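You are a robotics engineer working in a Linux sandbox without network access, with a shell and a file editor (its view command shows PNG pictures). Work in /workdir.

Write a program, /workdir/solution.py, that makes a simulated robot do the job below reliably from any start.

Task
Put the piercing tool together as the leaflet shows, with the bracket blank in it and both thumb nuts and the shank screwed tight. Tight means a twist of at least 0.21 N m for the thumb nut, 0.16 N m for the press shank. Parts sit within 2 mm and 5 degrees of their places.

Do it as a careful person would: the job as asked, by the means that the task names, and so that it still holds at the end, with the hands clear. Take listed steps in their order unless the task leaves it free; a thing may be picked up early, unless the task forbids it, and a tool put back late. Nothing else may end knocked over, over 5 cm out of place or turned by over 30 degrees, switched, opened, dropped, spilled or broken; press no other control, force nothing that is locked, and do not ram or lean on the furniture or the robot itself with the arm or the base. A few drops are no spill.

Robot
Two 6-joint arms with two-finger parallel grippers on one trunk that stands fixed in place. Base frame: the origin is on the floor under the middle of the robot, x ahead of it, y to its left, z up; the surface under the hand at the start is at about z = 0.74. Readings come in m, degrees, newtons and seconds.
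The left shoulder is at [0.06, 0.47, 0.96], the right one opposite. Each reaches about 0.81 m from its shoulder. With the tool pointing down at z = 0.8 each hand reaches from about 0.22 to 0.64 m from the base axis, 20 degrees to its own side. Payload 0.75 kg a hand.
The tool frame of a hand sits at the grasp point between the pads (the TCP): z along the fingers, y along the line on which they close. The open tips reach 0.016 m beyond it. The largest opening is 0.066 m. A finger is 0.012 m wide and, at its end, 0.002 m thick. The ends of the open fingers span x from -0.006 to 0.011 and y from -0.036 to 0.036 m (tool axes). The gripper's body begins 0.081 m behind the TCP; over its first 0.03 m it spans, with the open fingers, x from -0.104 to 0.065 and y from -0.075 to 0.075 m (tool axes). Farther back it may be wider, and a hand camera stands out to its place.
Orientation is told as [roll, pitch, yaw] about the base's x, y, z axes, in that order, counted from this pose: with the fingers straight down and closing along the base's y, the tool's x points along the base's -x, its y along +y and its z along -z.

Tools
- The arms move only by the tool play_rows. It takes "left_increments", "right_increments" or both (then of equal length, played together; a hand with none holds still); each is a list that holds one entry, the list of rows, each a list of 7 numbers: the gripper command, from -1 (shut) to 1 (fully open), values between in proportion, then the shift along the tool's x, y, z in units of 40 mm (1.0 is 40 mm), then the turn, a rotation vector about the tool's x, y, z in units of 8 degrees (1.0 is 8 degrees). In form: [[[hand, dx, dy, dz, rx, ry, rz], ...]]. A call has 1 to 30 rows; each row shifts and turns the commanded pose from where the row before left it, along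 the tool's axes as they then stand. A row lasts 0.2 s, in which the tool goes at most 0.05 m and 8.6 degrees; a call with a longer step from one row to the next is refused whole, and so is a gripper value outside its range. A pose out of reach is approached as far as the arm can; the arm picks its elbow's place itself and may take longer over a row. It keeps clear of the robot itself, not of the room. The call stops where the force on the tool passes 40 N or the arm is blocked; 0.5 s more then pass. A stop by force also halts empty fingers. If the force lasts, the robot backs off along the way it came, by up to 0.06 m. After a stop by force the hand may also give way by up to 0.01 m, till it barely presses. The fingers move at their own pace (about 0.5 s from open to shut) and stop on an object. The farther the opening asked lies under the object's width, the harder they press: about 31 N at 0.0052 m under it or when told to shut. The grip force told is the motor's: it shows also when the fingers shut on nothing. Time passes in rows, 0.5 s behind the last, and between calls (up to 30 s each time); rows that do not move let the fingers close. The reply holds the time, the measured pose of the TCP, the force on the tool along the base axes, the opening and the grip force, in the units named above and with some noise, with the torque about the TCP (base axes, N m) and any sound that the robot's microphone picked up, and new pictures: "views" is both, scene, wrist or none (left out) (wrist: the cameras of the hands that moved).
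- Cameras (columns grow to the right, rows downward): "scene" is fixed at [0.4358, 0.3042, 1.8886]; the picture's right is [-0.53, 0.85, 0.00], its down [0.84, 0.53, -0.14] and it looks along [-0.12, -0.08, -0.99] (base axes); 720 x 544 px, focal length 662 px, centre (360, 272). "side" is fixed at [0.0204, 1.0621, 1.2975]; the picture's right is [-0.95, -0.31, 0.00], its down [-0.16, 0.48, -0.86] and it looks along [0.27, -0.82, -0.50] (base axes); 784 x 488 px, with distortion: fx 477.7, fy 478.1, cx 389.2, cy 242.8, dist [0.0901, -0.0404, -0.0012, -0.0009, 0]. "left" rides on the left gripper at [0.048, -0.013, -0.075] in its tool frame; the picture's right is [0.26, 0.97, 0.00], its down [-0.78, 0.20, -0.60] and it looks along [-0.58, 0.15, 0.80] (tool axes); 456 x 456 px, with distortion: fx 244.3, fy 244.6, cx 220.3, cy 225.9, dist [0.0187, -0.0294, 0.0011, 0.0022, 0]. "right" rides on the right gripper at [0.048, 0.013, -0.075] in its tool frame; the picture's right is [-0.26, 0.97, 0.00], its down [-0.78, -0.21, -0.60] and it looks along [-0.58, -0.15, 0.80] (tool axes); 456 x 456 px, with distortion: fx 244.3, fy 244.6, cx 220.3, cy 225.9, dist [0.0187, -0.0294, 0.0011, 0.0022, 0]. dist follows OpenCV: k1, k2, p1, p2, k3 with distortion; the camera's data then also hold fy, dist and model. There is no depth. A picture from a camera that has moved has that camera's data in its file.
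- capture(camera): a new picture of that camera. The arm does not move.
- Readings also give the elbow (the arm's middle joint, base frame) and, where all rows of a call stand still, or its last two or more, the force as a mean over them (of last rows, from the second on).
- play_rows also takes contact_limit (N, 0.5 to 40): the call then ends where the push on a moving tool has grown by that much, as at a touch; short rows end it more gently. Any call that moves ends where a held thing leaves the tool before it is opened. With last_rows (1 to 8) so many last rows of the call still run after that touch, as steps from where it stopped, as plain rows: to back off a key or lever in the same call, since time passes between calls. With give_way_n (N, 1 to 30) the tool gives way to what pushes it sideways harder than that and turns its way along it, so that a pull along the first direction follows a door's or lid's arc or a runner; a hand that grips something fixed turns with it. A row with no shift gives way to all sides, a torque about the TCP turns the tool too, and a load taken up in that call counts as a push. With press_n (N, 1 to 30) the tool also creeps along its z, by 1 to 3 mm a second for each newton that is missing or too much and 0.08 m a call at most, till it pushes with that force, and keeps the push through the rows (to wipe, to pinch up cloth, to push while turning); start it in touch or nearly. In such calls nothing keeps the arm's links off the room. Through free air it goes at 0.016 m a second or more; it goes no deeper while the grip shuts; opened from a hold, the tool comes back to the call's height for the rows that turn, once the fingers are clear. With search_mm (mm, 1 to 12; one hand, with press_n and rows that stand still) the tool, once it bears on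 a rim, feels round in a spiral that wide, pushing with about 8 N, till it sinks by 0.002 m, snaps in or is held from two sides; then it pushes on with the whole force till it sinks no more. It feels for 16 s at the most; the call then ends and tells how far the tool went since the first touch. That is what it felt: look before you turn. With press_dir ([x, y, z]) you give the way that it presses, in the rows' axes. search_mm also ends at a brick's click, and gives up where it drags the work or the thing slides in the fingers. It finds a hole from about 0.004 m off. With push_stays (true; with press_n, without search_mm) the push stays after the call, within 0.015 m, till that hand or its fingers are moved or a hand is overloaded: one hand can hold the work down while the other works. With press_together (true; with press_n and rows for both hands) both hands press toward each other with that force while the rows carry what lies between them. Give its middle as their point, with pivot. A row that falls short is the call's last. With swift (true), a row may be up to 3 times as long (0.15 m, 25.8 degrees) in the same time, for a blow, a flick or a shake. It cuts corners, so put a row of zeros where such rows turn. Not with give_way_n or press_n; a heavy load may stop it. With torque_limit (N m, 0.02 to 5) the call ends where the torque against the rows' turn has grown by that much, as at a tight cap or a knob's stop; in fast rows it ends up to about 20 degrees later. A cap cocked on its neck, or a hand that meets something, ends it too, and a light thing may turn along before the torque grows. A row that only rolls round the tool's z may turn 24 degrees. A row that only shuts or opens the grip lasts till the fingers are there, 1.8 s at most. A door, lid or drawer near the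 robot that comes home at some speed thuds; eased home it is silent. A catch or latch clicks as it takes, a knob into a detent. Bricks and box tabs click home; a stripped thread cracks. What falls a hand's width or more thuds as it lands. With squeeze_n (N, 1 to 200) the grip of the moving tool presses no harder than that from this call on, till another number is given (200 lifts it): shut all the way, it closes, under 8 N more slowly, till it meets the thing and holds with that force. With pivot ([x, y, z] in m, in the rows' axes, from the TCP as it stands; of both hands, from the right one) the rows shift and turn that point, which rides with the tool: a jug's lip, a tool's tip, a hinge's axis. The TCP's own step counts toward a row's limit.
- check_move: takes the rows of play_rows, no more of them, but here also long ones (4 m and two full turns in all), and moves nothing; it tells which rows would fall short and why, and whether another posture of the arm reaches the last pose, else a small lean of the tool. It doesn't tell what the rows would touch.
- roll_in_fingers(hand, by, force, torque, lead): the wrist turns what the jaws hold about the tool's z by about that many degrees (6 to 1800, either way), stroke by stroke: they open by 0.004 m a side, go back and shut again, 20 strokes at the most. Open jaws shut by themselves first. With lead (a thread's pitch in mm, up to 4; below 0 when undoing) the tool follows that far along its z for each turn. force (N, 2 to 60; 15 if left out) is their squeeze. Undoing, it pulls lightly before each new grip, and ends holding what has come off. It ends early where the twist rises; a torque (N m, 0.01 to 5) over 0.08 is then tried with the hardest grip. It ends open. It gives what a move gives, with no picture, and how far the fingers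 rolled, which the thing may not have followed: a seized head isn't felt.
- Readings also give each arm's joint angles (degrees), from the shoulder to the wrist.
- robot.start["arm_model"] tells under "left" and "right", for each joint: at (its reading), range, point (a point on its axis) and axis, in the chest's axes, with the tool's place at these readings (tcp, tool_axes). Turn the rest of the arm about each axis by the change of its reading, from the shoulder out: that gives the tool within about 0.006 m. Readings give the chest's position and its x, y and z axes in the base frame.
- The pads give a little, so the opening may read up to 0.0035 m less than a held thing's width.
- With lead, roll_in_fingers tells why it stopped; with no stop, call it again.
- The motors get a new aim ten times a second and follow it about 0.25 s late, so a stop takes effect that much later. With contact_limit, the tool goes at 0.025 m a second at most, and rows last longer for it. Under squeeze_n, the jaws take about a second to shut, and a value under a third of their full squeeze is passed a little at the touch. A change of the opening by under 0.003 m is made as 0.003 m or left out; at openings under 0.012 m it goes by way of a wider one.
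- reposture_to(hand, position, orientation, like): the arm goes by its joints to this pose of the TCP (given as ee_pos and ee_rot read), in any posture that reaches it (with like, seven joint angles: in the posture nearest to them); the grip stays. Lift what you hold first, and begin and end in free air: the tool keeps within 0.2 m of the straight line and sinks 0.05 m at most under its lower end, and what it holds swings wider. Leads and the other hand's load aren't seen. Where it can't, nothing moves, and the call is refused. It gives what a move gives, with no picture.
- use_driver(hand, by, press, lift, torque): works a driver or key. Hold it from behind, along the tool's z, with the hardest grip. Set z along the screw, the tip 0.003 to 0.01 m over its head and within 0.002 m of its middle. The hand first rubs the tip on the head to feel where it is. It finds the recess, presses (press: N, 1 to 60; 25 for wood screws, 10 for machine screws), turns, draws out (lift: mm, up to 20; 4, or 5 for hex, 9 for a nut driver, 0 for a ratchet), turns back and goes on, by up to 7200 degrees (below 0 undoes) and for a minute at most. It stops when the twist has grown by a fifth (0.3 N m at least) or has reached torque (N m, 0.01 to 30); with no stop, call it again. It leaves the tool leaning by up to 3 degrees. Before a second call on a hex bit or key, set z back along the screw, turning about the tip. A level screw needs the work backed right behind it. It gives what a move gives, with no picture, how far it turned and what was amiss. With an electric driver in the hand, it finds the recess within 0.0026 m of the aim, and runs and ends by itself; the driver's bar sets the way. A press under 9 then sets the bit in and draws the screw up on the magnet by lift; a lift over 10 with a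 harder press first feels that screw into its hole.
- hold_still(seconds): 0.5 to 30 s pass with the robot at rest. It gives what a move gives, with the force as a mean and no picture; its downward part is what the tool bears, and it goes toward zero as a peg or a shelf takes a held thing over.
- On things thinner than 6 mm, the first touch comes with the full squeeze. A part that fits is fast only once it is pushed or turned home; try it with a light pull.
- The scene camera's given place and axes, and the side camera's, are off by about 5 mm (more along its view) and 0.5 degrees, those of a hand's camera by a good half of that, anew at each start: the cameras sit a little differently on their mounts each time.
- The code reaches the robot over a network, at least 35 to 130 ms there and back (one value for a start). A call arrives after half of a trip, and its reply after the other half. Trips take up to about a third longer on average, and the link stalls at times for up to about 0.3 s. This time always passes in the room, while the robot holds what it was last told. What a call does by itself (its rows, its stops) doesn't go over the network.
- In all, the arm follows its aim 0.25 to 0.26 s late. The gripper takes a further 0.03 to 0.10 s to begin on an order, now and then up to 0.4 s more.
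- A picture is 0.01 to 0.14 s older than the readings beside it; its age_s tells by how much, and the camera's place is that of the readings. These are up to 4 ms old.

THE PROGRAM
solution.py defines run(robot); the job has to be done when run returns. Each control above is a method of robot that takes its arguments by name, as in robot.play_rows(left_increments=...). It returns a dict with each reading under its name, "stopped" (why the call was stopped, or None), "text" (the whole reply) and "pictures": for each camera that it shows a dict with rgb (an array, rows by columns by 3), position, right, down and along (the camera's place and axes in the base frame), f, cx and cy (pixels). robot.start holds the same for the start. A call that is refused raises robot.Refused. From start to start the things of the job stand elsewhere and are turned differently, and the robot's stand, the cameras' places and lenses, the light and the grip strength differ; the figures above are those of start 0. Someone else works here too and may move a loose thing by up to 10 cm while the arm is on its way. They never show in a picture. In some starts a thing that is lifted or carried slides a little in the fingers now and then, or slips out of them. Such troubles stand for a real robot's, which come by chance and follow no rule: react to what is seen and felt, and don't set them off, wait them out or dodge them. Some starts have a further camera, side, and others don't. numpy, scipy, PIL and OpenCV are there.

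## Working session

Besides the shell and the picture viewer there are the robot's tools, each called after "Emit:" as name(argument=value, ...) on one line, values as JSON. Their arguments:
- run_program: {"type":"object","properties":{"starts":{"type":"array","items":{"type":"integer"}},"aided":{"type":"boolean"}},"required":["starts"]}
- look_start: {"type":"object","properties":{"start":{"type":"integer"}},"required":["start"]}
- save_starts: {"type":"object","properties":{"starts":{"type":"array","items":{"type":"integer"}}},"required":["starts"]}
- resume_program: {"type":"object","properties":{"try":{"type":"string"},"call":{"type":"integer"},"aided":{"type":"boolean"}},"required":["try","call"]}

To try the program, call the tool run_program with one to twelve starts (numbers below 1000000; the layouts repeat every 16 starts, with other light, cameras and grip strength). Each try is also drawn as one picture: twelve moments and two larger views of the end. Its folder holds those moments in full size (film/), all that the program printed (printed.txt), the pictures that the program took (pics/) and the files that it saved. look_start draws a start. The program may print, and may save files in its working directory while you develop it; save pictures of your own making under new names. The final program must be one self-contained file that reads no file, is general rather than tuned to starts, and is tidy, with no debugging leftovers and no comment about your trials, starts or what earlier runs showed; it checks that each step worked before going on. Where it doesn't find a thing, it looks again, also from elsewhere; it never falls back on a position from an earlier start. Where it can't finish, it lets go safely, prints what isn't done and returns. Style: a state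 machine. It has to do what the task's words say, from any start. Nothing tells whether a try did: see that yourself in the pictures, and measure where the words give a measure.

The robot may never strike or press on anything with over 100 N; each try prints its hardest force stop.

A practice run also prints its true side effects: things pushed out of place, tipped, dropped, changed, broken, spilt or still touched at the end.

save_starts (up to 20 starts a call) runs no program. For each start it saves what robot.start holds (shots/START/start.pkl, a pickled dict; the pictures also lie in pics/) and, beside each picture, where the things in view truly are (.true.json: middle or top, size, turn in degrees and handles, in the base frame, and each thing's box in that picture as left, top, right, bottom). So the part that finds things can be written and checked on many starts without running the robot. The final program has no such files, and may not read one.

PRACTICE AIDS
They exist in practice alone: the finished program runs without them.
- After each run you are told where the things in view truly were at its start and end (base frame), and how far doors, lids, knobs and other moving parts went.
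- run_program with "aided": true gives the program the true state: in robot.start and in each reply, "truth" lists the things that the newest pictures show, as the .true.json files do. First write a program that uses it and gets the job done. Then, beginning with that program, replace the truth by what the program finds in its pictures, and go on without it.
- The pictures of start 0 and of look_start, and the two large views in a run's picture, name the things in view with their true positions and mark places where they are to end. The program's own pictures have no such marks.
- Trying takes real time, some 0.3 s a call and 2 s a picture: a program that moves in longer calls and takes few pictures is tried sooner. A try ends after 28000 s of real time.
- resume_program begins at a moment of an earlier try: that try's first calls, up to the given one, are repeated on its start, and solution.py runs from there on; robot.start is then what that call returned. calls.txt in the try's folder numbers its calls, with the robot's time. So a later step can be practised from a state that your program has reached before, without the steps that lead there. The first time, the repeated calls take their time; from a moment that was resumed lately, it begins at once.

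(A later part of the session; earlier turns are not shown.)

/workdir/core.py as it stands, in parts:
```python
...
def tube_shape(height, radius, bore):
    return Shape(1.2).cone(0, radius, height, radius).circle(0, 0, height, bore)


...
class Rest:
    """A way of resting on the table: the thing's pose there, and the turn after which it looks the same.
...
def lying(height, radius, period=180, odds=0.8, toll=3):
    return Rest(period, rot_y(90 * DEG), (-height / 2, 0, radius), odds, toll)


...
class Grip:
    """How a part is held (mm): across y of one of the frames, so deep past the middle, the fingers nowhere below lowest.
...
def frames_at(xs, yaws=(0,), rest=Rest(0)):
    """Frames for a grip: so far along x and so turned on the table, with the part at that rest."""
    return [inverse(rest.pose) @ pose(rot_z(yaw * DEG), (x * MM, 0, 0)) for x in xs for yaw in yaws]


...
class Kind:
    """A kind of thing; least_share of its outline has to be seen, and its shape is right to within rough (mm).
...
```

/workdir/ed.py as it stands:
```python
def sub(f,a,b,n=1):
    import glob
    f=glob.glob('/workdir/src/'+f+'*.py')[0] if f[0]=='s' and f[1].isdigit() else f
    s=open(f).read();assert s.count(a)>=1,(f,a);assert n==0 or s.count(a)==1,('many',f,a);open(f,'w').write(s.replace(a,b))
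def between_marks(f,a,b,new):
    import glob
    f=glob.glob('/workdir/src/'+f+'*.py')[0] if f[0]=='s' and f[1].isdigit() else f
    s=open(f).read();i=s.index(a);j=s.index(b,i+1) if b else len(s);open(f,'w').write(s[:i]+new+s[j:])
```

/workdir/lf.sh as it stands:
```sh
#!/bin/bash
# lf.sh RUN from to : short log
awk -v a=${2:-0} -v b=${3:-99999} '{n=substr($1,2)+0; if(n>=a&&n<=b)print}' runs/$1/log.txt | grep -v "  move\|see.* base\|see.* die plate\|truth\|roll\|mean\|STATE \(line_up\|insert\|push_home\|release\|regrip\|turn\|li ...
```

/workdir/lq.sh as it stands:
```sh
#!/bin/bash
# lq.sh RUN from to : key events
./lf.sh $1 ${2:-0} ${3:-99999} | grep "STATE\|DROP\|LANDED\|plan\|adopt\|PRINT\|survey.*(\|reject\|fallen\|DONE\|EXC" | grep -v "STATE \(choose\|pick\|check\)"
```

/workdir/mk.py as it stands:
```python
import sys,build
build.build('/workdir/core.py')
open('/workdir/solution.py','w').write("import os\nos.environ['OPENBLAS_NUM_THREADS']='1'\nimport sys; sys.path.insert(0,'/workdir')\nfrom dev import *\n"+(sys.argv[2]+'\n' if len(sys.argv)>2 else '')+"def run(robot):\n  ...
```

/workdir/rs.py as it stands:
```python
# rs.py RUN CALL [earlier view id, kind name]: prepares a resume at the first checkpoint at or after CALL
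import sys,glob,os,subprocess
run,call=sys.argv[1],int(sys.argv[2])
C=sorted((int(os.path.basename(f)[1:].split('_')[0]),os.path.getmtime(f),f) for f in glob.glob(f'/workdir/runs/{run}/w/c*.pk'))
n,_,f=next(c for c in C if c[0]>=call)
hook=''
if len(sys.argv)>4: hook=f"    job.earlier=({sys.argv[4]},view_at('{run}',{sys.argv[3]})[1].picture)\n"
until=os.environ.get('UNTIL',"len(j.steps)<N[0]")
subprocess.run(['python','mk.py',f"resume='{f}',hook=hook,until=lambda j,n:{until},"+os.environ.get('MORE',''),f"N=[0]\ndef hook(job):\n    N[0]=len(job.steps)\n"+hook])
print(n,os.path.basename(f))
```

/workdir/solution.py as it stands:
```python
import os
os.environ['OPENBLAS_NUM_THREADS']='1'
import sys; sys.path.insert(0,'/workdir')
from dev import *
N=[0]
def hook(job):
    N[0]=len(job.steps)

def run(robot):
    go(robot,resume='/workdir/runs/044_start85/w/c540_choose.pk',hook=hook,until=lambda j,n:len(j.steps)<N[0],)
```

View /workdir/v/a.png

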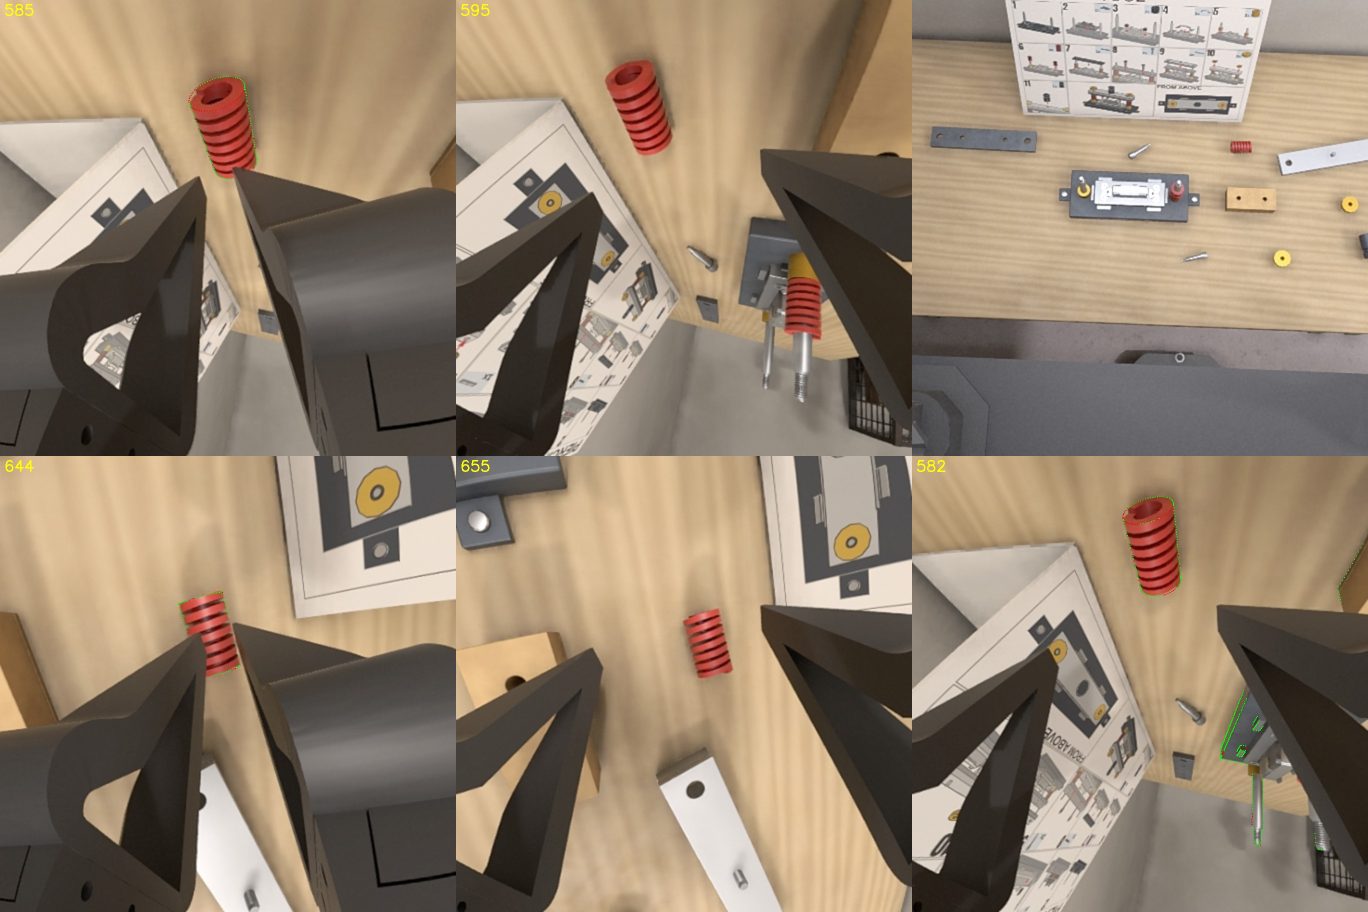

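```bash
cd /workdir; cat src/s27_kinds.py
```

```text
class Rest:
    """A way of resting on the table: the thing's pose there, and the turn after which it looks the same.

    The odds weigh it when things are sought; the toll is what it costs to set the thing down that way.
    """

    def __init__(self, period, R=None, shift=(0, 0, 0), odds=1.0, toll=0.0):
        self.period, self.odds, self.toll = period * DEG, odds, toll
        self.pose = pose(R, np.array(shift) * MM)

    def at(self, x, y, yaw):
        return pose(rot_z(yaw), (x, y, TABLE)) @ self.pose

    def place_of(self, T):
        spot = T @ inverse(self.pose)
        return spot[0, 3], spot[1, 3], np.arctan2(spot[1, 0], spot[0, 0])


def lying(height, radius, period=180, odds=0.8, toll=3):
    return Rest(period, rot_y(90 * DEG), (-height / 2, 0, radius), odds, toll)


WIDEST, PAD_MIDDLE, PAD_HALF_WIDTH, TIPS = 66 * MM, 3.25 * MM, 5.15 * MM, 16.5 * MM
SLIGHT_LEANS = [0] + [way * lean for lean in (3, 6, 10, 15, 20, 26, 32, 38, 44) for way in (1, -1)]
ALL_LEANS = SLIGHT_LEANS + [way * lean for lean in (50, 56, 70, 80, 90, 100, 110) for way in (1, -1)]
SIDE_ON_LEANS = [lean for lean in ALL_LEANS if not -40 < lean < 60]  # the hand's camera sees a slender part from the side


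class Grip:
    """How a part is held (mm): across y of one of the frames, so deep past the middle, the fingers nowhere below lowest.

    A grip that fits may take the part right to its seat.
    """

    def __init__(self, width, middle, depth, lowest, on_axis=False, leans=SLIGHT_LEANS, frames=(np.eye(4),), fits=True):
        self.width, self.fits = width * MM, fits
        self.to_take, self.to_let_go = np.minimum(np.array([width + 9, max(width + 5, 23)]) * MM, WIDEST)
        self.pad = np.array([1.2 * MM if on_axis else PAD_MIDDLE, 0, TIPS - depth * MM])
        self.tools = np.array([frame @ self._tool(lean * DEG, middle * MM, lowest * MM) for frame in frames for lean in leans])

    def _tool(self, lean, middle, lowest):
        """The tool's pose when it leans so far about the line on which the fingers close."""
        R = rot_y(lean) @ TOOL_DOWN
        T = pose(R, middle * UP - R @ self.pad)
        tips = carry(T, [(PAD_MIDDLE + side * PAD_HALF_WIDTH, 0, TIPS) for side in (1, -1)])
        return raised(T, max(0.0, lowest - tips[:, 2].min()))


def frames_at(xs, yaws=(0,), rest=Rest(0)):
    """Frames for a grip: so far along x and so turned on the table, with the part at that rest."""
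    return [inverse(rest.pose) @ pose(rot_z(yaw * DEG), (x * MM, 0, 0)) for x in xs for yaw in yaws]


class Press(Grip):
    """Nearly shut fingers on the top of a resting part, astride it where it lies on its round side."""

    def __init__(self, shape, rest):
        corners = carry(rest.pose, shape.corners)
        top, radius = corners[:, 2].max(), (abs(rest.pose[2, 2]) < 0.2) * np.ptp(corners[:, 2]) / 2 / MM
        axis = (*corners[corners[:, 2] > top - 1 * MM, :2].mean(0), top - radius * MM)
        frames = [inverse(rest.pose) @ pose(rot_z(yaw * DEG) @ rot_exp(np.array([roll * DEG, 0, 0])), axis)
                  for yaw in ((0, 180) if rest.period else (0,)) for roll in (0, 20, -20)]
        super().__init__(1.1 * radius, radius, 0, radius, leans=(0, 20, -20, 35, -35), frames=frames, fits=False)
        self.to_take = self.to_let_go = self.width


class Kind:
    """A kind of thing; least_share of its outline has to be seen, and its shape is right to within rough (mm).

    Its other grip is for awkward places; by its ends it can be drawn nearer.
    """

    def __init__(self, name, shape, colour, rests, grip=None, other_grip=None, ends=None, weight=0.0, least_share=0.5, rough=0.15):
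        self.name, self.shape, self.colour, self.rests = name, shape, colour, rests
        self.grip, self.grips, self.ends = grip, [grip, other_grip] if other_grip else [grip], ends
        self.weight, self.least_share = weight, least_share
        self.roughness = spread_of(rough, min(2.0, 0.5 * rough * MM / shape.radius / DEG))
        self.period = rests[0].period
        self.round = self.period == 0


LEAFLET = Kind("leaflet", leaflet_shape(), "steel", [Rest(360)], rough=5)
BASE = Kind("base", base_shape(), "steel", [Rest(180)], rough=0.2)
BLOCK = Kind("wooden block", Shape(2).box(-45, 45, -20, 20, 0, 28).circle(24, 0, 28, 4.25).circle(-24, 0, 28, 4.25),
             "orange", [Rest(180)], least_share=0.4, rough=0.6)
DIE_PLATE = Kind("die plate", die_plate_shape(), "steel", [Rest(180)], Grip(18, 22, 7, 14.5),
                 Grip(62.6, 26, 4, 19, leans=ALL_LEANS, frames=frames_at((0,), (-90, 90))), ends=Grip(43.6, 6.5, 4, 2, frames=frames_at((-52, 52))),
                 weight=7, rough=0.25)
BUSH = Kind("die bush", tube_shape(14, 7.88, 2.5), "steel", [Rest(0), lying(14, 8)], Grip(16, 10.5, 2.5, 7.7, leans=ALL_LEANS))
BLANK = Kind("bracket blank", blank_shape(), "steel", [Rest(360)], Grip(11.5, 20, 3.6, 16.3, frames=frames_at((-5,), (0, 180))),
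             least_share=0.42, rough=0.2)
SPACER = Kind("brass spacer", tube_shape(20, 11, 6.5), "brass", [Rest(0), lying(20, 11)], Grip(22, 15, 4, 10, leans=ALL_LEANS))
SPRING = Kind("die spring", tube_shape(38, 11.5, 6.5), "red", [Rest(0), lying(38, 11.5)],
              Grip(23, 28, 7, 18, leans=ALL_LEANS), least_share=0.45, rough=0.3)
PUNCH_PLATE = Kind("punch plate", plate_shape(19.85, 9.85, [(POST_X, 6.75), (PUNCH_X, 4.45)]), "steel", [Rest(180)],
                   Grip(40, 5.5, 4, 1.5), ends=Grip(40, 5.5, 4, 1.5, frames=frames_at((-88, -45, 45, 88))), weight=6.2, rough=0.25)
PUNCH_LYING, SHANK_LYING = Rest(360, rot_y(84 * DEG), (-24, 0, 3)), lying(44, 13.2, 360, odds=1, toll=0)
NUT_ON_RIM, NUT_UPTURNED = lying(14.6, 14.6, 360, toll=6), Rest(0, rot_y(180 * DEG), (0, 0, 14.6), odds=0, toll=np.inf)
PUNCH = Kind("piercing punch", punch_shape(), "steel", [Rest(0, odds=0, toll=np.inf), PUNCH_LYING], Grip(14, 43, 3, 37, leans=SIDE_ON_LEANS),
             Grip(48, 4.5, 4, 0.6, frames=frames_at((0,), (-90, 90), PUNCH_LYING), fits=False), least_share=0.33, rough=0.3)
TOP_PLATE = Kind("top plate", plate_shape(19.75, 15, [(POST_X, 6.65)]).cone(15, 4, 25, 4, rims=(False, True)), "steel", [Rest(180)],
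                 Grip(40, 8, 6, 2), Grip(8, 20.5, 4, 16, leans=(-44, -32, -15, 15, 32, 44), frames=frames_at((0,), range(0, 180, 30)), fits=False),
                 weight=3.5, rough=0.25)
NUT = Kind("thumb nut", nut_shape(), "brass", [Rest(0), NUT_ON_RIM, NUT_UPTURNED], Grip(29.4, 9.5, 6, 3.5, on_axis=True),
           Grip(29.4, 5, 4.5, 0.8, leans=(-50, -44, -38, 38, 44, 50), frames=frames_at((0,), (0,), NUT_UPTURNED), fits=False), least_share=0.45)
SHANK = Kind("press shank", shank_shape(), "steel", [Rest(0, odds=0.8), SHANK_LYING], Grip(26, 20, 8, 8, on_axis=True, leans=ALL_LEANS),
             Grip(44, 13, 6, 2, frames=frames_at((0,), (-90, 90), SHANK_LYING), fits=False), weight=1.6)
KINDS = [LEAFLET, BASE, BLOCK, DIE_PLATE, BUSH, BLANK, SPACER, SPRING, PUNCH_PLATE, PUNCH, TOP_PLATE, NUT, SHANK]
TWINS = {PUNCH_PLATE: TOP_PLATE, TOP_PLATE: PUNCH_PLATE}
HOST_PLACES = {host: pose(p=z * MM * UP) for host, z in ((BASE, 0), (DIE_PLATE, 18), (PUNCH_PLATE, 76.4), (TOP_PLATE, 86))}


class Step:
    """A part's seat on a host that is there already (mm).

    Its guide takes it entry over the seat; from drop over the seat it is let go, or screwed down to the torque.
    It comes down so far outside the seat, where something stands close by on the inside.
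    """

    def __init__(self, kind, host, x, z, entry, drop=0.0, torque=None, outside=0.0):
        self.kind, self.host, self.torque = kind, host, torque
        self.seat = pose(p=np.array([x, 0, z]) * MM)
        self.place = HOST_PLACES[host] @ self.seat
        self.entry, self.drop, self.outside = entry * MM, drop * MM, np.sign(x) * outside * MM
        self.name = kind.name + ("" if x == 0 else " on the right" if x > 0 else " on the left")


def pair(kind, host, x, z, **options):
    return [Step(kind, host, end * x, z, **options) for end in (1, -1)]


STEPS = [Step(DIE_PLATE, BASE, 0, 18, entry=6.75),
         *pair(BUSH, DIE_PLATE, PUNCH_X, 0, entry=12.2, drop=6.5, outside=5),
         Step(BLANK, DIE_PLATE, 0, 14, entry=19.15, drop=4.2),
         *pair(SPACER, BASE, POST_X, 18, entry=97.7),
         *pair(SPRING, BASE, POST_X, 38, entry=77.7),
         Step(PUNCH_PLATE, BASE, 0, 76.4, entry=39.3),
         *pair(PUNCH, PUNCH_PLATE, PUNCH_X, -28, entry=38, drop=2.5),
         Step(TOP_PLATE, BASE, 0, 86, entry=29.7),
         *pair(NUT, BASE, POST_X, 101, entry=14.7, drop=8, torque=0.21),
         Step(SHANK, TOP_PLATE, 0, 15, entry=10.3, drop=7, torque=0.16)]
```

```bash
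cd /workdir; python - <<'EOF'
from ed import *
sub('s27','''BUSH = Kind("die bush", tube_shape(14, 7.88, 2.5), "steel", [Rest(0), lying(14, 8)], Grip(16, 10.5, 2.5, 7.7, leans=ALL_LEANS))''',
 '''BUSH = tube("die bush", "steel", 14, 7.88, 2.5, Grip(16, 10.5, 2.5, 7.7, leans=ALL_LEANS))''')
sub('s27','''SPACER = Kind("brass spacer", tube_shape(20, 11, 6.5), "brass", [Rest(0), lying(20, 11)], Grip(22, 15, 4, 10, leans=ALL_LEANS))
SPRING = Kind("die spring", tube_shape(38, 11.5, 6.5), "red", [Rest(0), lying(38, 11.5)],
              Grip(23, 28, 7, 18, leans=ALL_LEANS), least_share=0.45, rough=0.3)''',
'''SPACER = tube("brass spacer", "brass", 20, 11, 6.5, Grip(22, 15, 4, 10, leans=ALL_LEANS))
SPRING = tube("die spring", "red", 38, 11.5, 6.5, Grip(23, 28, 7, 18, leans=ALL_LEANS), least_share=0.45, rough=0.3)''')
sub('s27','''LEAFLET = Kind(''','''def tube(name, colour, height, radius, bore, grip, **options):
    """A kind that stands or lies; lying, it can also be taken by its end faces."""
    rest = lying(height, radius)
    by_faces = Grip(height, radius, radius - 3.5, 1.5, leans=(0, 15, -15, 32, -32, 44, -44), frames=frames_at((0,), (-90, 90), rest), fits=False)
    return Kind(name, tube_shape(height, radius, bore), colour, [Rest(0), rest], grip, by_faces, **options)


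LEAFLET = Kind(''')
EOF
python rs.py 044_start85 540
```

```text
540 c540_choose.pk
```

Emit:
resume_program(try="044_start85", call=540, aided=true)

```text
start 85: the program ran to its end; ended at 1025 s after 86 calls; force stops 0; side effects: none; picture: runs/050_start85/film.png
truly, at the start (base frame, m): die plate middle [0.394, 0.415, 0.759], turned -179.0 degrees; bracket blank middle [0.449, 0.646, 0.75], turned -106.0 degrees; punch plate middle [0.587, 0.437, 0.745], turned -91.0 degrees; top plate middle [0.579, -0.225, 0.753], turned 102.0 degrees; die bush middle [0.306, 0.199, 0.747], turned 28.0 degrees; brass spacer middle [0.575, 0.232, 0.75], turned -73.0 degrees; die spring middle [0.402, 0.251, 0.759], turned 43.0 degrees; piercing punch middle [0.577, 0.139, 0.745], turned -141.0 degrees; die bush middle [0.457, 0.315, 0.747], turned -17.0 degrees; brass spacer middle [0.495, 0.411, 0.75], turned 127.0 degrees; die spring middle [0.511, 0.345, 0.759], turned -114.0 degrees; piercing punch middle [0.374, 0.032, 0.745], turned 17.0 degrees; thumb nut middle [0.378, -0.128, 0.747], turned 144.0 degrees; thumb nut middle [0.485, -0.255, 0.747], turned -152.0 degrees; press shank middle [0.408, -0.287, 0.753], turned 12.0 degrees; leaflet middle [0.714, 0.155, 0.883], turned -90.0 degrees
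truly, at the end (base frame, m): die plate middle [0.485, 0.154, 0.777], turned -90.0 degrees; bracket blank middle [0.485, 0.154, 0.782], turned -90.0 degrees; punch plate middle [0.587, 0.437, 0.745], turned -91.0 degrees; top plate middle [0.579, -0.225, 0.753], turned 102.0 degrees; die bush middle [0.485, 0.196, 0.765], turned 118.0 degrees; die spring middle [0.485, 0.07, 0.797], turned -2.0 degrees; piercing punch middle [0.577, 0.139, 0.745], turned -141.0 degrees; die bush middle [0.485, 0.113, 0.765], turned -168.0 degrees; brass spacer middle [0.486, 0.239, 0.768], turned 127.0 degrees; die spring middle [0.486, 0.239, 0.797], turned -53.0 degrees; piercing punch middle [0.374, 0.032, 0.745], turned 17.0 degrees; thumb nut middle [0.378, -0.128, 0.747], turned 144.0 degrees; thumb nut middle [0.485, -0.255, 0.747], turned -152.0 degrees; press shank middle [0.408, -0.287, 0.753], turned 12.0 degrees; leaflet middle [0.714, 0.155, 0.883], turned -90.0 degrees
end choose punch plate calls 626 t 1024 cpu 6
```

```bash
cd /workdir; ./lq.sh 050_start85 | head -50; grep "grip" runs/050_start85/log.txt | head -12
```

```text
[544] plan die spring/(596,-34,95) right OTHER SKEW lean -90 cost 23.5 stop (1, array([391., -46., 75.]))
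[571] STATE set_down die spring on the left
[584] plan die spring/(392,-45,75) left lean 38 cost 5.8 stop None
[626] DONE die spring on the left tries 11 misses 0 strokes 0 [1.2 0. 0. ] tilt 0.0
[545 908s]    grip r 66.0 -> 65.6 0.2 
[549 920s]    grip r 50.0 -> 49.6 0.1 
[567 938s]    grip r 0.0 -> 37.7 24.1 
[578 952s]    grip r 43.0 -> 43.1 0.5 
[585 966s]    grip l 66.0 -> 66.0 0.0 
[589 977s]    grip l 32.0 -> 32.0 0.2 
[597 985s]    grip l 0.0 -> 20.6 23.8 
[622 1014s]    grip l 28.0 -> 27.5 0.0 
```

```bash
cd /workdir; python mk.py; cat solution.py; cat sm.py; rm -rf src_bak_050; cp -r src src_bak_050
```

```text
import os
os.environ['OPENBLAS_NUM_THREADS']='1'
import sys; sys.path.insert(0,'/workdir')
from dev import *
def run(robot):
    go(robot,)
"""summary of runs: sm.py 024"""
import sys,re,glob
for d in sorted(glob.glob(f'/workdir/runs/{sys.argv[1]}_*'),key=lambda d:int(re.findall(r'start(\d+)',d)[0])):
    out=[];L=open(d+'/log.txt').read()
    for n,l in re.findall(r'\[(\d+) \d+s\] ((?:DONE|PRINT|EXC).*)',L):
        for x,y in (('piercing ',''),('thumb ',''),('brass ',''),('press ',''),('bracket ',''),('die bush','bush'),('die spring','spring'),(' on the right',' R'),(' on the left',' L')): l=l.replace(x,y)
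        m=re.match(r'DONE (.*) tries (\d+) misses (\d+) strokes (\d+)',l)
        if m:
            t,k,s=map(int,m.groups()[1:])
            if t>1+any(w in m[1] for w in('punch R','punch L','top','shank')) or k or s>11: out.append(f'{n} {m[1]} t{t} m{k}'+f' s{s}'*bool(s))
        else: out.append(n+' '+l[6:].replace('Trouble: ','!').replace('the ','')[:24 if 'Not done' in l or 'together' in l else 70])
    print(d.split('_')[-1],' | '.join(out))
```

Emit:
run_program(starts=[96,97,98,99,100,101,102,103,108,106])

```text
start 96: the program ran to its end; ended at 1922 s after 1372 calls; force stops 0; side effects: none; picture: runs/051_start96/film.png
truly, at the start (base frame, m): die plate middle [0.278, 0.358, 0.759], turned -97.0 degrees; bracket blank middle [0.284, 0.63, 0.75], turned 57.0 degrees; punch plate middle [0.507, 0.517, 0.745], turned 135.0 degrees; top plate middle [0.487, -0.025, 0.753], turned 98.0 degrees; die bush middle [0.469, 0.119, 0.747], turned 13.0 degrees; brass spacer middle [0.205, 0.263, 0.75], turned -64.0 degrees; die spring middle [0.226, 0.194, 0.759], turned -12.0 degrees; piercing punch middle [0.392, -0.214, 0.745], turned -134.0 degrees; die bush middle [0.378, 0.321, 0.747], turned 148.0 degrees; brass spacer middle [0.458, 0.281, 0.75], turned 44.0 degrees; die spring middle [0.215, 0.401, 0.759], turned -71.0 degrees; piercing punch middle [0.327, -0.165, 0.745], turned 175.0 degrees; thumb nut middle [0.301, -0.044, 0.747], turned 138.0 degrees; thumb nut middle [0.294, -0.249, 0.747], turned -115.0 degrees; press shank middle [0.284, 0.074, 0.753], turned 13.0 degrees; leaflet middle [0.613, 0.202, 0.883], turned -89.0 degrees
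truly, at the end (base frame, m): die plate middle [0.386, 0.154, 0.777], turned 90.0 degrees; bracket blank middle [0.385, 0.154, 0.782], turned -90.0 degrees; punch plate middle [0.385, 0.154, 0.821], turned 90.0 degrees; top plate middle [0.385, 0.155, 0.839], turned 90.0 degrees; die bush middle [0.385, 0.113, 0.765], turned -134.0 degrees; brass spacer middle [0.386, 0.239, 0.768], turned -50.0 degrees; die spring middle [0.385, 0.071, 0.797], turned -22.0 degrees; piercing punch middle [0.386, 0.113, 0.812], turned 57.0 degrees; die bush middle [0.385, 0.195, 0.765], turned -84.0 degrees; brass spacer middle [0.385, 0.071, 0.768], turned -1.0 degrees; die spring middle [0.385, 0.239, 0.797], turned -69.0 degrees; piercing punch middle [0.385, 0.196, 0.812], turned 111.0 degrees; thumb nut middle [0.385, 0.071, 0.848], turned 155.0 degrees; thumb nut middle [0.385, 0.239, 0.848], turned -168.0 degrees; press shank middle [0.385, 0.155, 0.863], turned 135.0 degrees
[417] Trouble: stopped in row 6 (left hand): the held thing left the tool; t
[521] Trouble: stopped in row 10 (right hand): the held thing left the tool;
[1372] The piercing tool is together, with the nuts and the shank tight.
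end report ALL calls 1372 t 1922 cpu 110

start 97: the program ran to its end; ended at 1919 s after 1348 calls; force stops 0; side effects: none; picture: runs/051_start97/film.png
truly, at the start (base frame, m): die plate middle [0.242, 0.328, 0.759], turned 105.0 degrees; bracket blank middle [0.329, 0.532, 0.75], turned -178.0 degrees; punch plate middle [0.419, 0.331, 0.745], turned 14.0 degrees; top plate middle [0.486, -0.192, 0.753], turned 74.0 degrees; die bush middle [0.309, 0.42, 0.747], turned -71.0 degrees; brass spacer middle [0.496, 0.05, 0.75], turned 54.0 degrees; die spring middle [0.474, 0.148, 0.759], turned -61.0 degrees; piercing punch middle [0.254, -0.095, 0.745], turned -31.0 degrees; die bush middle [0.472, 0.429, 0.747], turned -152.0 degrees; brass spacer middle [0.277, 0.173, 0.75], turned 153.0 degrees; die spring middle [0.206, 0.114, 0.759], turned 156.0 degrees; piercing punch middle [0.353, -0.292, 0.745], turned -91.0 degrees; thumb nut middle [0.322, 0.021, 0.747], turned 81.0 degrees; thumb nut middle [0.309, -0.061, 0.747], turned -85.0 degrees; press shank middle [0.388, -0.163, 0.753], turned -101.0 degrees; leaflet middle [0.614, 0.139, 0.883], turned -89.0 degrees
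truly, at the end (base frame, m): die plate middle [0.385, 0.155, 0.777], turned -90.0 degrees; bracket blank middle [0.386, 0.154, 0.782], turned -90.0 degrees; punch plate middle [0.385, 0.155, 0.821], turned 90.0 degrees; top plate middle [0.386, 0.156, 0.839], turned 90.0 degrees; die bush middle [0.385, 0.196, 0.765], turned 26.0 degrees; brass spacer middle [0.385, 0.239, 0.768], turned -52.0 degrees; die spring middle [0.385, 0.071, 0.797], turned 25.0 degrees; piercing punch middle [0.385, 0.196, 0.812], turned 140.0 degrees; die bush middle [0.385, 0.114, 0.765], turned 111.0 degrees; brass spacer middle [0.385, 0.07, 0.768], turned -24.0 degrees; die spring middle [0.385, 0.238, 0.797], turned 155.0 degrees; piercing punch middle [0.385, 0.113, 0.812], turned 113.0 degrees; thumb nut middle [0.385, 0.071, 0.848], turned -150.0 degrees; thumb nut middle [0.385, 0.239, 0.848], turned -154.0 degrees; press shank middle [0.386, 0.156, 0.863], turned -130.0 degrees
[540] Trouble: stopped in row 6 (left hand): the held thing left the tool; t
[1167] Trouble: the fingers miss the press shank
[1348] The piercing tool is together, with the nuts and the shank tight.
end report ALL calls 1348 t 1919 cpu 93

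start 98: the program ran to its end; ended at 3975 s after 2639 calls; force stops 0; side effects: none; picture: runs/051_start98/film.png
truly, at the start (base frame, m): die plate middle [0.396, 0.257, 0.759], turned -103.0 degrees; bracket blank middle [0.517, 0.356, 0.75], turned -88.0 degrees; punch plate middle [0.704, 0.329, 0.745], turned 135.0 degrees; top plate middle [0.598, -0.355, 0.753], turned -25.0 degrees; die bush middle [0.616, -0.102, 0.747], turned 147.0 degrees; brass spacer middle [0.362, 0.002, 0.75], turned 46.0 degrees; die spring middle [0.525, 0.209, 0.759], turned -124.0 degrees; piercing punch middle [0.412, 0.052, 0.745], turned 74.0 degrees; die bush middle [0.352, 0.078, 0.747], turned -61.0 degrees; brass spacer middle [0.633, 0.214, 0.75], turned 27.0 degrees; die spring middle [0.618, 0.116, 0.759], turned -122.0 degrees; piercing punch middle [0.392, -0.176, 0.745], turned 103.0 degrees; thumb nut middle [0.444, -0.29, 0.747], turned -12.0 degrees; thumb nut middle [0.45, 0.121, 0.747], turned -177.0 degrees; press shank middle [0.396, -0.093, 0.753], turned 56.0 degrees
truly, at the end (base frame, m): die plate middle [0.535, 0.005, 0.777], turned 90.0 degrees; bracket blank middle [0.535, 0.005, 0.782], turned -90.0 degrees; punch plate middle [0.535, 0.006, 0.821], turned 90.0 degrees; top plate middle [0.535, 0.006, 0.839], turned 90.0 degrees; die bush middle [0.535, 0.046, 0.765], turned 100.0 degrees; brass spacer middle [0.535, -0.079, 0.768], turned 69.0 degrees; die spring middle [0.535, -0.078, 0.797], turned -141.0 degrees; piercing punch middle [0.536, 0.046, 0.812], turned 80.0 degrees; die bush middle [0.535, -0.037, 0.765], turned 9.0 degrees; brass spacer middle [0.535, 0.089, 0.768], turned 86.0 degrees; die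 spring middle [0.536, 0.089, 0.797], turned -66.0 degrees; piercing punch middle [0.535, -0.036, 0.812], turned 99.0 degrees; thumb nut middle [0.535, -0.079, 0.848], turned -15.0 degrees; thumb nut middle [0.535, 0.089, 0.848], turned 143.0 degrees; press shank middle [0.535, 0.006, 0.863], turned -141.0 degrees
[201] Trouble: the die plate cannot be brought to its seat as it is held
[357] Trouble: the die bush has turned in the fingers
[580] Trouble: the die bush on the right does not go in
[650] Trouble: the die bush has turned in the fingers
[927] Trouble: the left arm fell short
[2639] The piercing tool is together, with the nuts and the shank tight.
end report ALL calls 2639 t 3975 cpu 199

start 99: the program ran to its end; ended at 1931 s after 1352 calls; force stops 0; side effects: none; picture: runs/051_start99/film.png
truly, at the start (base frame, m): die plate middle [0.301, 0.131, 0.759], turned -122.0 degrees; bracket blank middle [0.371, 0.57, 0.75], turned 103.0 degrees; punch plate middle [0.521, 0.128, 0.745], turned -78.0 degrees; top plate middle [0.487, -0.212, 0.753], turned -94.0 degrees; die bush middle [0.548, 0.343, 0.747], turned -177.0 degrees; brass spacer middle [0.254, 0.277, 0.75], turned 62.0 degrees; die spring middle [0.492, 0.445, 0.759], turned 156.0 degrees; piercing punch middle [0.371, -0.053, 0.745], turned -71.0 degrees; die bush middle [0.326, 0.265, 0.747], turned -112.0 degrees; brass spacer middle [0.447, 0.283, 0.75], turned 70.0 degrees; die spring middle [0.401, 0.288, 0.759], turned -31.0 degrees; piercing punch middle [0.675, -0.182, 0.745], turned 8.0 degrees; thumb nut middle [0.265, -0.035, 0.747], turned 95.0 degrees; thumb nut middle [0.305, -0.171, 0.747], turned -42.0 degrees; press shank middle [0.602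, -0.143, 0.753], turned 77.0 degrees; leaflet middle [0.664, 0.135, 0.883], turned -89.0 degrees
truly, at the end (base frame, m): die plate middle [0.435, 0.105, 0.777], turned -90.0 degrees; bracket blank middle [0.436, 0.104, 0.782], turned -90.0 degrees; punch plate middle [0.436, 0.105, 0.821], turned -90.0 degrees; top plate middle [0.436, 0.106, 0.839], turned -90.0 degrees; die bush middle [0.435, 0.063, 0.765], turned -117.0 degrees; brass spacer middle [0.436, 0.189, 0.768], turned -66.0 degrees; die spring middle [0.435, 0.189, 0.797], turned -24.0 degrees; piercing punch middle [0.436, 0.064, 0.812], turned 115.0 degrees; die bush middle [0.435, 0.146, 0.765], turned 38.0 degrees; brass spacer middle [0.435, 0.02, 0.768], turned -111.0 degrees; die spring middle [0.436, 0.021, 0.797], turned 52.0 degrees; piercing punch middle [0.435, 0.147, 0.812], turned 104.0 degrees; thumb nut middle [0.435, 0.021, 0.848], turned 64.0 degrees; thumb nut middle [0.435, 0.189, 0.848], turned -73.0 degrees; press shank middle [0.436, 0.106, 0.863], turned -169.0 degrees
[613] Trouble: stopped in row 4 (left hand): the held thing left the tool; t
[1175] Trouble: the fingers miss the press shank
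[1352] The piercing tool is together, with the nuts and the shank tight.
end report ALL calls 1352 t 1931 cpu 91

start 100: the program ran to its end; ended at 1682 s after 1285 calls; force stops 0; side effects: none; picture: runs/051_start100/film.png
truly, at the start (base frame, m): die plate middle [0.368, 0.408, 0.759], turned -60.0 degrees; bracket blank middle [0.429, 0.62, 0.75], turned -165.0 degrees; punch plate middle [0.526, 0.524, 0.745], turned -90.0 degrees; top plate middle [0.582, -0.186, 0.753], turned 45.0 degrees; die bush middle [0.372, 0.192, 0.747], turned -133.0 degrees; brass spacer middle [0.339, 0.113, 0.75], turned -133.0 degrees; die spring middle [0.611, 0.393, 0.759], turned -169.0 degrees; piercing punch middle [0.451, -0.14, 0.745], turned -29.0 degrees; die bush middle [0.413, 0.061, 0.747], turned 177.0 degrees; brass spacer middle [0.389, 0.249, 0.75], turned -92.0 degrees; die spring middle [0.298, 0.552, 0.759], turned 152.0 degrees; piercing punch middle [0.431, -0.016, 0.745], turned -50.0 degrees; thumb nut middle [0.369, -0.01, 0.747], turned 167.0 degrees; thumb nut middle [0.585, 0.098, 0.747], turned -44.0 degrees; press shank middle [0.336, -0.147, 0.753], turned 72.0 degrees; leaflet middle [0.719, 0.311, 0.883], turned -90.0 degrees
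truly, at the end (base frame, m): die plate middle [0.486, 0.204, 0.777], turned 90.0 degrees; bracket blank middle [0.486, 0.204, 0.782], turned -91.0 degrees; punch plate middle [0.485, 0.205, 0.821], turned 90.0 degrees; top plate middle [0.485, 0.205, 0.839], turned -90.0 degrees; die bush middle [0.485, 0.163, 0.765], turned 137.0 degrees; brass spacer middle [0.485, 0.121, 0.768], turned -177.0 degrees; die spring middle [0.485, 0.12, 0.797], turned 156.0 degrees; piercing punch middle [0.485, 0.163, 0.812], turned 96.0 degrees; die bush middle [0.486, 0.246, 0.765], turned -175.0 degrees; brass spacer middle [0.485, 0.289, 0.768], turned -92.0 degrees; die spring middle [0.485, 0.289, 0.797], turned 138.0 degrees; piercing punch middle [0.485, 0.246, 0.812], turned 88.0 degrees; thumb nut middle [0.485, 0.121, 0.848], turned 180.0 degrees; thumb nut middle [0.485, 0.289, 0.848], turned -67.0 degrees; press shank middle [0.485, 0.205, 0.863], turned -112.0 degrees
[1285] The piercing tool is together, with the nuts and the shank tight.
end report ALL calls 1285 t 1682 cpu 77

start 101: the program ran to its end; ended at 2036 s after 1419 calls; force stops 0; side effects: none; picture: runs/051_start101/film.png
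truly, at the start (base frame, m): die plate middle [0.394, 0.415, 0.759], turned -179.0 degrees; bracket blank middle [0.449, 0.646, 0.75], turned -106.0 degrees; punch plate middle [0.587, 0.437, 0.745], turned -91.0 degrees; top plate middle [0.579, -0.225, 0.753], turned 102.0 degrees; die bush middle [0.306, 0.199, 0.747], turned 28.0 degrees; brass spacer middle [0.575, 0.232, 0.75], turned -73.0 degrees; die spring middle [0.402, 0.251, 0.759], turned 43.0 degrees; piercing punch middle [0.577, 0.139, 0.745], turned -141.0 degrees; die bush middle [0.457, 0.315, 0.747], turned -17.0 degrees; brass spacer middle [0.495, 0.411, 0.75], turned 127.0 degrees; die spring middle [0.511, 0.345, 0.759], turned -114.0 degrees; piercing punch middle [0.374, 0.032, 0.745], turned 17.0 degrees; thumb nut middle [0.378, -0.128, 0.747], turned 144.0 degrees; thumb nut middle [0.485, -0.255, 0.747], turned -152.0 degrees; press shank middle [0.408, -0.287, 0.753], turned 12.0 degrees
truly, at the end (base frame, m): die plate middle [0.486, 0.155, 0.777], turned -90.0 degrees; bracket blank middle [0.486, 0.155, 0.782], turned -90.0 degrees; punch plate middle [0.486, 0.155, 0.821], turned -90.0 degrees; top plate middle [0.485, 0.155, 0.839], turned -90.0 degrees; die bush middle [0.485, 0.196, 0.765], turned 110.0 degrees; brass spacer middle [0.485, 0.238, 0.768], turned 76.0 degrees; die spring middle [0.486, 0.071, 0.797], turned -1.0 degrees; piercing punch middle [0.486, 0.113, 0.812], turned 100.0 degrees; die bush middle [0.486, 0.113, 0.765], turned -170.0 degrees; brass spacer middle [0.485, 0.071, 0.768], turned -112.0 degrees; die spring middle [0.485, 0.239, 0.797], turned -113.0 degrees; piercing punch middle [0.486, 0.196, 0.812], turned 114.0 degrees; thumb nut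 middle [0.485, 0.071, 0.848], turned 125.0 degrees; thumb nut middle [0.485, 0.239, 0.848], turned -150.0 degrees; press shank middle [0.485, 0.155, 0.863], turned -112.0 degrees
[1419] The piercing tool is together, with the nuts and the shank tight.
end report ALL calls 1419 t 2036 cpu 100

start 102: the program ran to its end; ended at 1915 s after 1354 calls; force stops 0; side effects: none; picture: runs/051_start102/film.png
truly, at the start (base frame, m): die plate middle [0.286, 0.176, 0.759], turned -45.0 degrees; bracket blank middle [0.483, 0.333, 0.75], turned 89.0 degrees; punch plate middle [0.454, 0.558, 0.745], turned -10.0 degrees; top plate middle [0.48, -0.355, 0.753], turned -175.0 degrees; die bush middle [0.511, -0.024, 0.747], turned 35.0 degrees; brass spacer middle [0.365, -0.055, 0.75], turned -121.0 degrees; die spring middle [0.417, 0.372, 0.759], turned 73.0 degrees; piercing punch middle [0.46, -0.248, 0.745], turned 165.0 degrees; die bush middle [0.245, 0.326, 0.747], turned 29.0 degrees; brass spacer middle [0.392, 0.325, 0.75], turned 115.0 degrees; die spring middle [0.325, 0.422, 0.759], turned 108.0 degrees; piercing punch middle [0.342, 0.07, 0.745], turned -7.0 degrees; thumb nut middle [0.345, -0.134, 0.747], turned -30.0 degrees; thumb nut middle [0.298, -0.047, 0.747], turned 126.0 degrees; press shank middle [0.602, -0.179, 0.753], turned -157.0 degrees; leaflet middle [0.64, 0.078, 0.883], turned -92.0 degrees
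truly, at the end (base frame, m): die plate middle [0.435, 0.105, 0.777], turned 90.0 degrees; bracket blank middle [0.435, 0.105, 0.782], turned -91.0 degrees; punch plate middle [0.435, 0.104, 0.821], turned 90.0 degrees; top plate middle [0.436, 0.106, 0.839], turned 90.0 degrees; die bush middle [0.435, 0.146, 0.765], turned 19.0 degrees; brass spacer middle [0.436, 0.189, 0.768], turned -24.0 degrees; die spring middle [0.435, 0.021, 0.797], turned 163.0 degrees; piercing punch middle [0.435, 0.064, 0.812], turned 97.0 degrees; die bush middle [0.435, 0.064, 0.765], turned -63.0 degrees; brass spacer middle [0.435, 0.021, 0.768], turned -126.0 degrees; die spring middle [0.435, 0.189, 0.797], turned -58.0 degrees; piercing punch middle [0.436, 0.146, 0.812], turned 114.0 degrees; thumb nut middle [0.435, 0.189, 0.848], turned -36.0 degrees; thumb nut middle [0.435, 0.021, 0.848], turned 152.0 degrees; press shank middle [0.436, 0.106, 0.863], turned 179.0 degrees
[430] Trouble: stopped in row 11 (left hand): the held thing left the tool; 
[1354] The piercing tool is together, with the nuts and the shank tight.
end report ALL calls 1354 t 1915 cpu 92

start 103: the program ran to its end; ended at 1879 s after 1336 calls; force stops 0; side effects: none; picture: runs/051_start103/film.png
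truly, at the start (base frame, m): die plate middle [0.459, 0.454, 0.759], turned 13.0 degrees; bracket blank middle [0.471, 0.624, 0.75], turned -68.0 degrees; punch plate middle [0.687, 0.543, 0.745], turned -115.0 degrees; top plate middle [0.691, -0.191, 0.753], turned 74.0 degrees; die bush middle [0.284, 0.478, 0.747], turned 89.0 degrees; brass spacer middle [0.419, 0.211, 0.75], turned -65.0 degrees; die spring middle [0.579, 0.224, 0.759], turned -134.0 degrees; piercing punch middle [0.32, 0.121, 0.745], turned 70.0 degrees; die bush middle [0.615, 0.374, 0.747], turned 108.0 degrees; brass spacer middle [0.357, 0.281, 0.75], turned -25.0 degrees; die spring middle [0.58, 0.141, 0.759], turned 148.0 degrees; piercing punch middle [0.593, 0.073, 0.745], turned 126.0 degrees; thumb nut middle [0.473, -0.198, 0.747], turned 80.0 degrees; thumb nut middle [0.308, 0.019, 0.747], turned -99.0 degrees; press shank middle [0.383, 0.082, 0.753], turned 74.0 degrees
truly, at the end (base frame, m): die plate middle [0.485, 0.155, 0.777], turned 90.0 degrees; bracket blank middle [0.485, 0.155, 0.782], turned -90.0 degrees; punch plate middle [0.485, 0.154, 0.821], turned 90.0 degrees; top plate middle [0.486, 0.154, 0.839], turned 90.0 degrees; die bush middle [0.485, 0.196, 0.765], turned 178.0 degrees; brass spacer middle [0.485, 0.239, 0.768], turned -50.0 degrees; die spring middle [0.485, 0.071, 0.797], turned -25.0 degrees; piercing punch middle [0.485, 0.195, 0.812], turned 98.0 degrees; die bush middle [0.485, 0.114, 0.765], turned 171.0 degrees; brass spacer middle [0.485, 0.07, 0.768], turned 156.0 degrees; die spring middle [0.485, 0.238, 0.797], turned 157.0 degrees; piercing punch middle [0.485, 0.113, 0.812], turned 106.0 degrees; thumb nut middle [0.485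, 0.239, 0.848], turned -99.0 degrees; thumb nut middle [0.485, 0.071, 0.848], turned 113.0 degrees; press shank middle [0.486, 0.154, 0.863], turned -179.0 degrees
[1336] The piercing tool is together, with the nuts and the shank tight.
end report ALL calls 1336 t 1879 cpu 125

start 108: the program ran to its end; ended at 1178 s after 637 calls; force stops 1, the hardest at 40 N; side effects: none; picture: runs/051_start108/film.png
truly, at the start (base frame, m): die plate middle [0.249, 0.217, 0.759], turned -47.0 degrees; bracket blank middle [0.247, 0.405, 0.75], turned 86.0 degrees; punch plate middle [0.546, 0.506, 0.745], turned 91.0 degrees; top plate middle [0.566, -0.219, 0.753], turned 40.0 degrees; die bush middle [0.311, 0.389, 0.747], turned -44.0 degrees; brass spacer middle [0.444, 0.56, 0.75], turned 101.0 degrees; die spring middle [0.459, 0.427, 0.759], turned 16.0 degrees; piercing punch middle [0.276, -0.125, 0.745], turned -115.0 degrees; die bush middle [0.214, 0.601, 0.747], turned 149.0 degrees; brass spacer middle [0.394, 0.406, 0.75], turned -11.0 degrees; die spring middle [0.362, 0.333, 0.759], turned 165.0 degrees; piercing punch middle [0.416, -0.055, 0.745], turned 159.0 degrees; thumb nut middle [0.425, -0.237, 0.747], turned 107.0 degrees; thumb nut middle [0.317, -0.052, 0.747], turned 27.0 degrees; press shank middle [0.306, -0.183, 0.753], turned 77.0 degrees; leaflet middle [0.586, 0.119, 0.883], turned -80.0 degrees
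truly, at the end (base frame, m): die plate middle [0.386, 0.155, 0.777], turned 90.0 degrees; bracket blank middle [0.385, 0.155, 0.782], turned -90.0 degrees; punch plate middle [0.385, 0.155, 0.821], turned -90.0 degrees; top plate middle [0.566, -0.219, 0.753], turned 40.0 degrees; die bush middle [0.386, 0.113, 0.765], turned -110.0 degrees; brass spacer middle [0.385, 0.07, 0.768], turned -78.0 degrees; die spring middle [0.385, 0.071, 0.797], turned 68.0 degrees; piercing punch middle [0.385, 0.113, 0.812], turned 147.0 degrees; die bush middle [0.386, 0.196, 0.765], turned 61.0 degrees; brass spacer middle [0.385, 0.238, 0.768], turned 9.0 degrees; die spring middle [0.385, 0.238, 0.797], turned 24.0 degrees; piercing punch middle [0.416, -0.055, 0.745], turned 159.0 degrees; thumb nut middle [0.425, -0.237, 0.747], turned 107.0 degrees; thumb nut middle [0.317, -0.052, 0.747], turned 27.0 degrees; press shank middle [0.306, -0.183, 0.753], turned 77.0 degrees
[453] Trouble: stopped in row 6 (right hand): the held thing left the tool; 
[637] Not done: piercing punch on the left, top plate, thumb nut on the righ
end report piercing punch on the left calls 637 t 1178 cpu 72

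start 106: the program ran to its end; ended at 1698 s after 1229 calls; force stops 0; side effects: none; picture: runs/051_start106/film.png
truly, at the start (base frame, m): die plate middle [0.222, 0.321, 0.759], turned -104.0 degrees; bracket blank middle [0.459, 0.438, 0.75], turned -172.0 degrees; punch plate middle [0.389, 0.271, 0.745], turned -174.0 degrees; top plate middle [0.552, -0.322, 0.753], turned -104.0 degrees; die bush middle [0.418, 0.33, 0.747], turned -6.0 degrees; brass spacer middle [0.224, 0.052, 0.75], turned -176.0 degrees; die spring middle [0.315, 0.532, 0.759], turned -137.0 degrees; piercing punch middle [0.452, -0.183, 0.745], turned 62.0 degrees; die bush middle [0.27, 0.189, 0.747], turned 131.0 degrees; brass spacer middle [0.225, 0.551, 0.75], turned 146.0 degrees; die spring middle [0.291, 0.336, 0.759], turned -67.0 degrees; piercing punch middle [0.294, -0.163, 0.745], turned -13.0 degrees; thumb nut middle [0.263, -0.317, 0.747], turned 144.0 degrees; thumb nut middle [0.23, -0.087, 0.747], turned -137.0 degrees; press shank middle [0.442, -0.35, 0.753], turned 133.0 degrees; leaflet middle [0.586, 0.047, 0.883], turned -89.0 degrees
truly, at the end (base frame, m): die plate middle [0.386, 0.055, 0.777], turned 90.0 degrees; bracket blank middle [0.386, 0.054, 0.782], turned -90.0 degrees; punch plate middle [0.386, 0.055, 0.821], turned -90.0 degrees; top plate middle [0.386, 0.056, 0.839], turned -90.0 degrees; die bush middle [0.386, 0.013, 0.765], turned -63.0 degrees; brass spacer middle [0.385, -0.028, 0.768], turned -177.0 degrees; die spring middle [0.385, -0.029, 0.797], turned 54.0 degrees; piercing punch middle [0.386, 0.096, 0.812], turned 89.0 degrees; die bush middle [0.386, 0.096, 0.765], turned -77.0 degrees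; brass spacer middle [0.386, 0.139, 0.768], turned -50.0 degrees; die spring middle [0.386, 0.139, 0.797], turned 143.0 degrees; piercing punch middle [0.386, 0.014, 0.812], turned 100.0 degrees; thumb nut middle [0.385, -0.029, 0.848], turned -159.0 degrees; thumb nut middle [0.385, 0.139, 0.848], turned 44.0 degrees; press shank middle [0.386, 0.056, 0.863], turned 139.0 degrees
[1229] The piercing tool is together, with the nuts and the shank tight.
end report ALL calls 1229 t 1698 cpu 73
```

```bash
cd /workdir; python sm.py 051; ./lq.sh 051_start108 440 | head -60
```

```text
start96 417 !stopped in row 6 (left hand): held thing left tool; commanded pose is | 459 punch plate t3 m0 | 521 !stopped in row 10 (right hand): held thing left tool; commanded pose  | 598 punch R t5 m0 | 1113 nut L t2 m0 s9 | 1370 shank t3 m0 s9 | 1372 The tool is together, wi
start97 126 bush R t1 m2 | 171 bush L t1 m1 | 540 !stopped in row 6 (left hand): held thing left tool; commanded pose is | 635 punch L t5 m0 | 1167 !fingers miss shank | 1345 shank t4 m0 s9 | 1348 The tool is together, wi
start98 201 !die plate cannot be brought to its seat as it is held | 261 die plate t7 m0 | 357 !bush has turned in fingers | 580 !bush R does not go in | 650 !bush has turned in fingers | 723 bush R t7 m1 | 927 !left arm fell short | 983 bush L t5 m0 | 1188 spring R t2 m0 | 1732 nut R t1 m0 s19 | 2019 nut L t1 m0 s18 | 2636 shank t4 m0 s41 | 2639 The tool is together, wi
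start99 613 !stopped in row 4 (left hand): held thing left tool; commanded pose is | 855 nut R t3 m0 s14 | 1090 nut L t2 m0 s9 | 1175 !fingers miss shank | 1350 shank t4 m0 s9 | 1352 The tool is together, wi
start100 154 bush L t2 m0 | 1047 nut L t2 m0 s9 | 1285 The tool is together, wi
start101 254 spacer R t2 m0 | 430 spring L t2 m0 | 483 punch plate t2 m0 | 894 nut R t2 m0 s9 | 1127 nut L t2 m0 s9 | 1417 shank t3 m1 s9 | 1419 The tool is together, wi
start102 176 bush L t2 m0 | 214 blank t2 m0 | 430 !stopped in row 11 (left hand): held thing left tool; commanded pose i | 488 punch plate t3 m0 | 1088 nut L t2 m0 s9 | 1352 shank t4 m0 s9 | 1354 The tool is together, wi
start103 855 nut R t1 m1 s9 | 1093 nut L t2 m0 s9 | 1334 shank t4 m0 s9 | 1336 The tool is together, wi
start106 1229 The tool is together, wi
start108 166 bush L t1 m1 | 453 !stopped in row 6 (right hand): held thing left tool; commanded pose i | 533 punch R t5 m0 | 637 Not done: punch L, top p
[441] plan punch/(370,-176,-61) right lean -44 cost 12.0 stop None
[453] PRINT Trouble: stopped in row 6 (right hand): the held thing left the tool; the commanded pose is now the measured one
[453] STATE recover piercing punch on the right
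[461] fallen461 piercing punch 112 0.6s [369.4 1.2 17.7]t60 [370.4 2.8 12.8]t75 [370.1 2.4 14.1]t60
[461] STATE find_fallen piercing punch on the right
[468] adopt [368.8 2.9 5.4]t84 odds 1.15 [65. 62.3 76.7]
[471] plan punch~84 z5(391,-214,-82) right SKEW lean 110 cost 23.2 stop (1, array([ 391., -178., 300.]))
[483] STATE set_down piercing punch on the right
[496] plan punch/(392,-177,-60) right lean -44 cost 12.1 stop None
[533] DONE piercing punch on the right tries 5 misses 0 strokes 0 [-0. -0.2 0. ] tilt 0.1
[537] STATE search piercing punch on the left
[540] survey540 0.6s + block(386,-71,91) punch/(520,-348,-85) - 
[544] fallen544 piercing punch 0 0.3s
[544] survey544 0.1s + - punch/(520,-348,-85)
[544] STATE search piercing punch on the left
[546] survey546 1.2s + block(386,-70,90) shank/(307,-183,-104) nut(425,-236) nut(319,-53) die bush(479,-348) - 
[559] survey559 0.1s + - die bush(479,-348)
[562] fallen562 piercing punch 0 0.3s
[562] STATE search piercing punch on the left
[564] survey564 0.5s + block(384,-69,90) nut(426,-236) die bush(420,-41) - 
[575] survey575 0.5s + shank/(308,-184,-101) spacer(319,-56) punch/(430,-409,83) - 
[579] survey579 0.1s + - punch/(430,-409,83)
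[579] STATE search piercing punch on the left
[581] survey581 0.3s + block(384,-71,91) nut(426,-237) die bush(420,-42) - 
[590] survey590 0.6s + shank/(418,-331,-89) shank/(306,-183,-98) nut(319,-52) - 
[637] survey637 0.1s + - shank/(418,-331,-89)
[637] STATE search piercing punch on the left
[637] STATE give_up piercing punch on the left
[637] STATE finish piercing punch on the left
[637] STATE report piercing punch on the left
[637] PRINT Not done: piercing punch on the left, top plate, thumb nut on the right, thumb nut on the left, press shank
```

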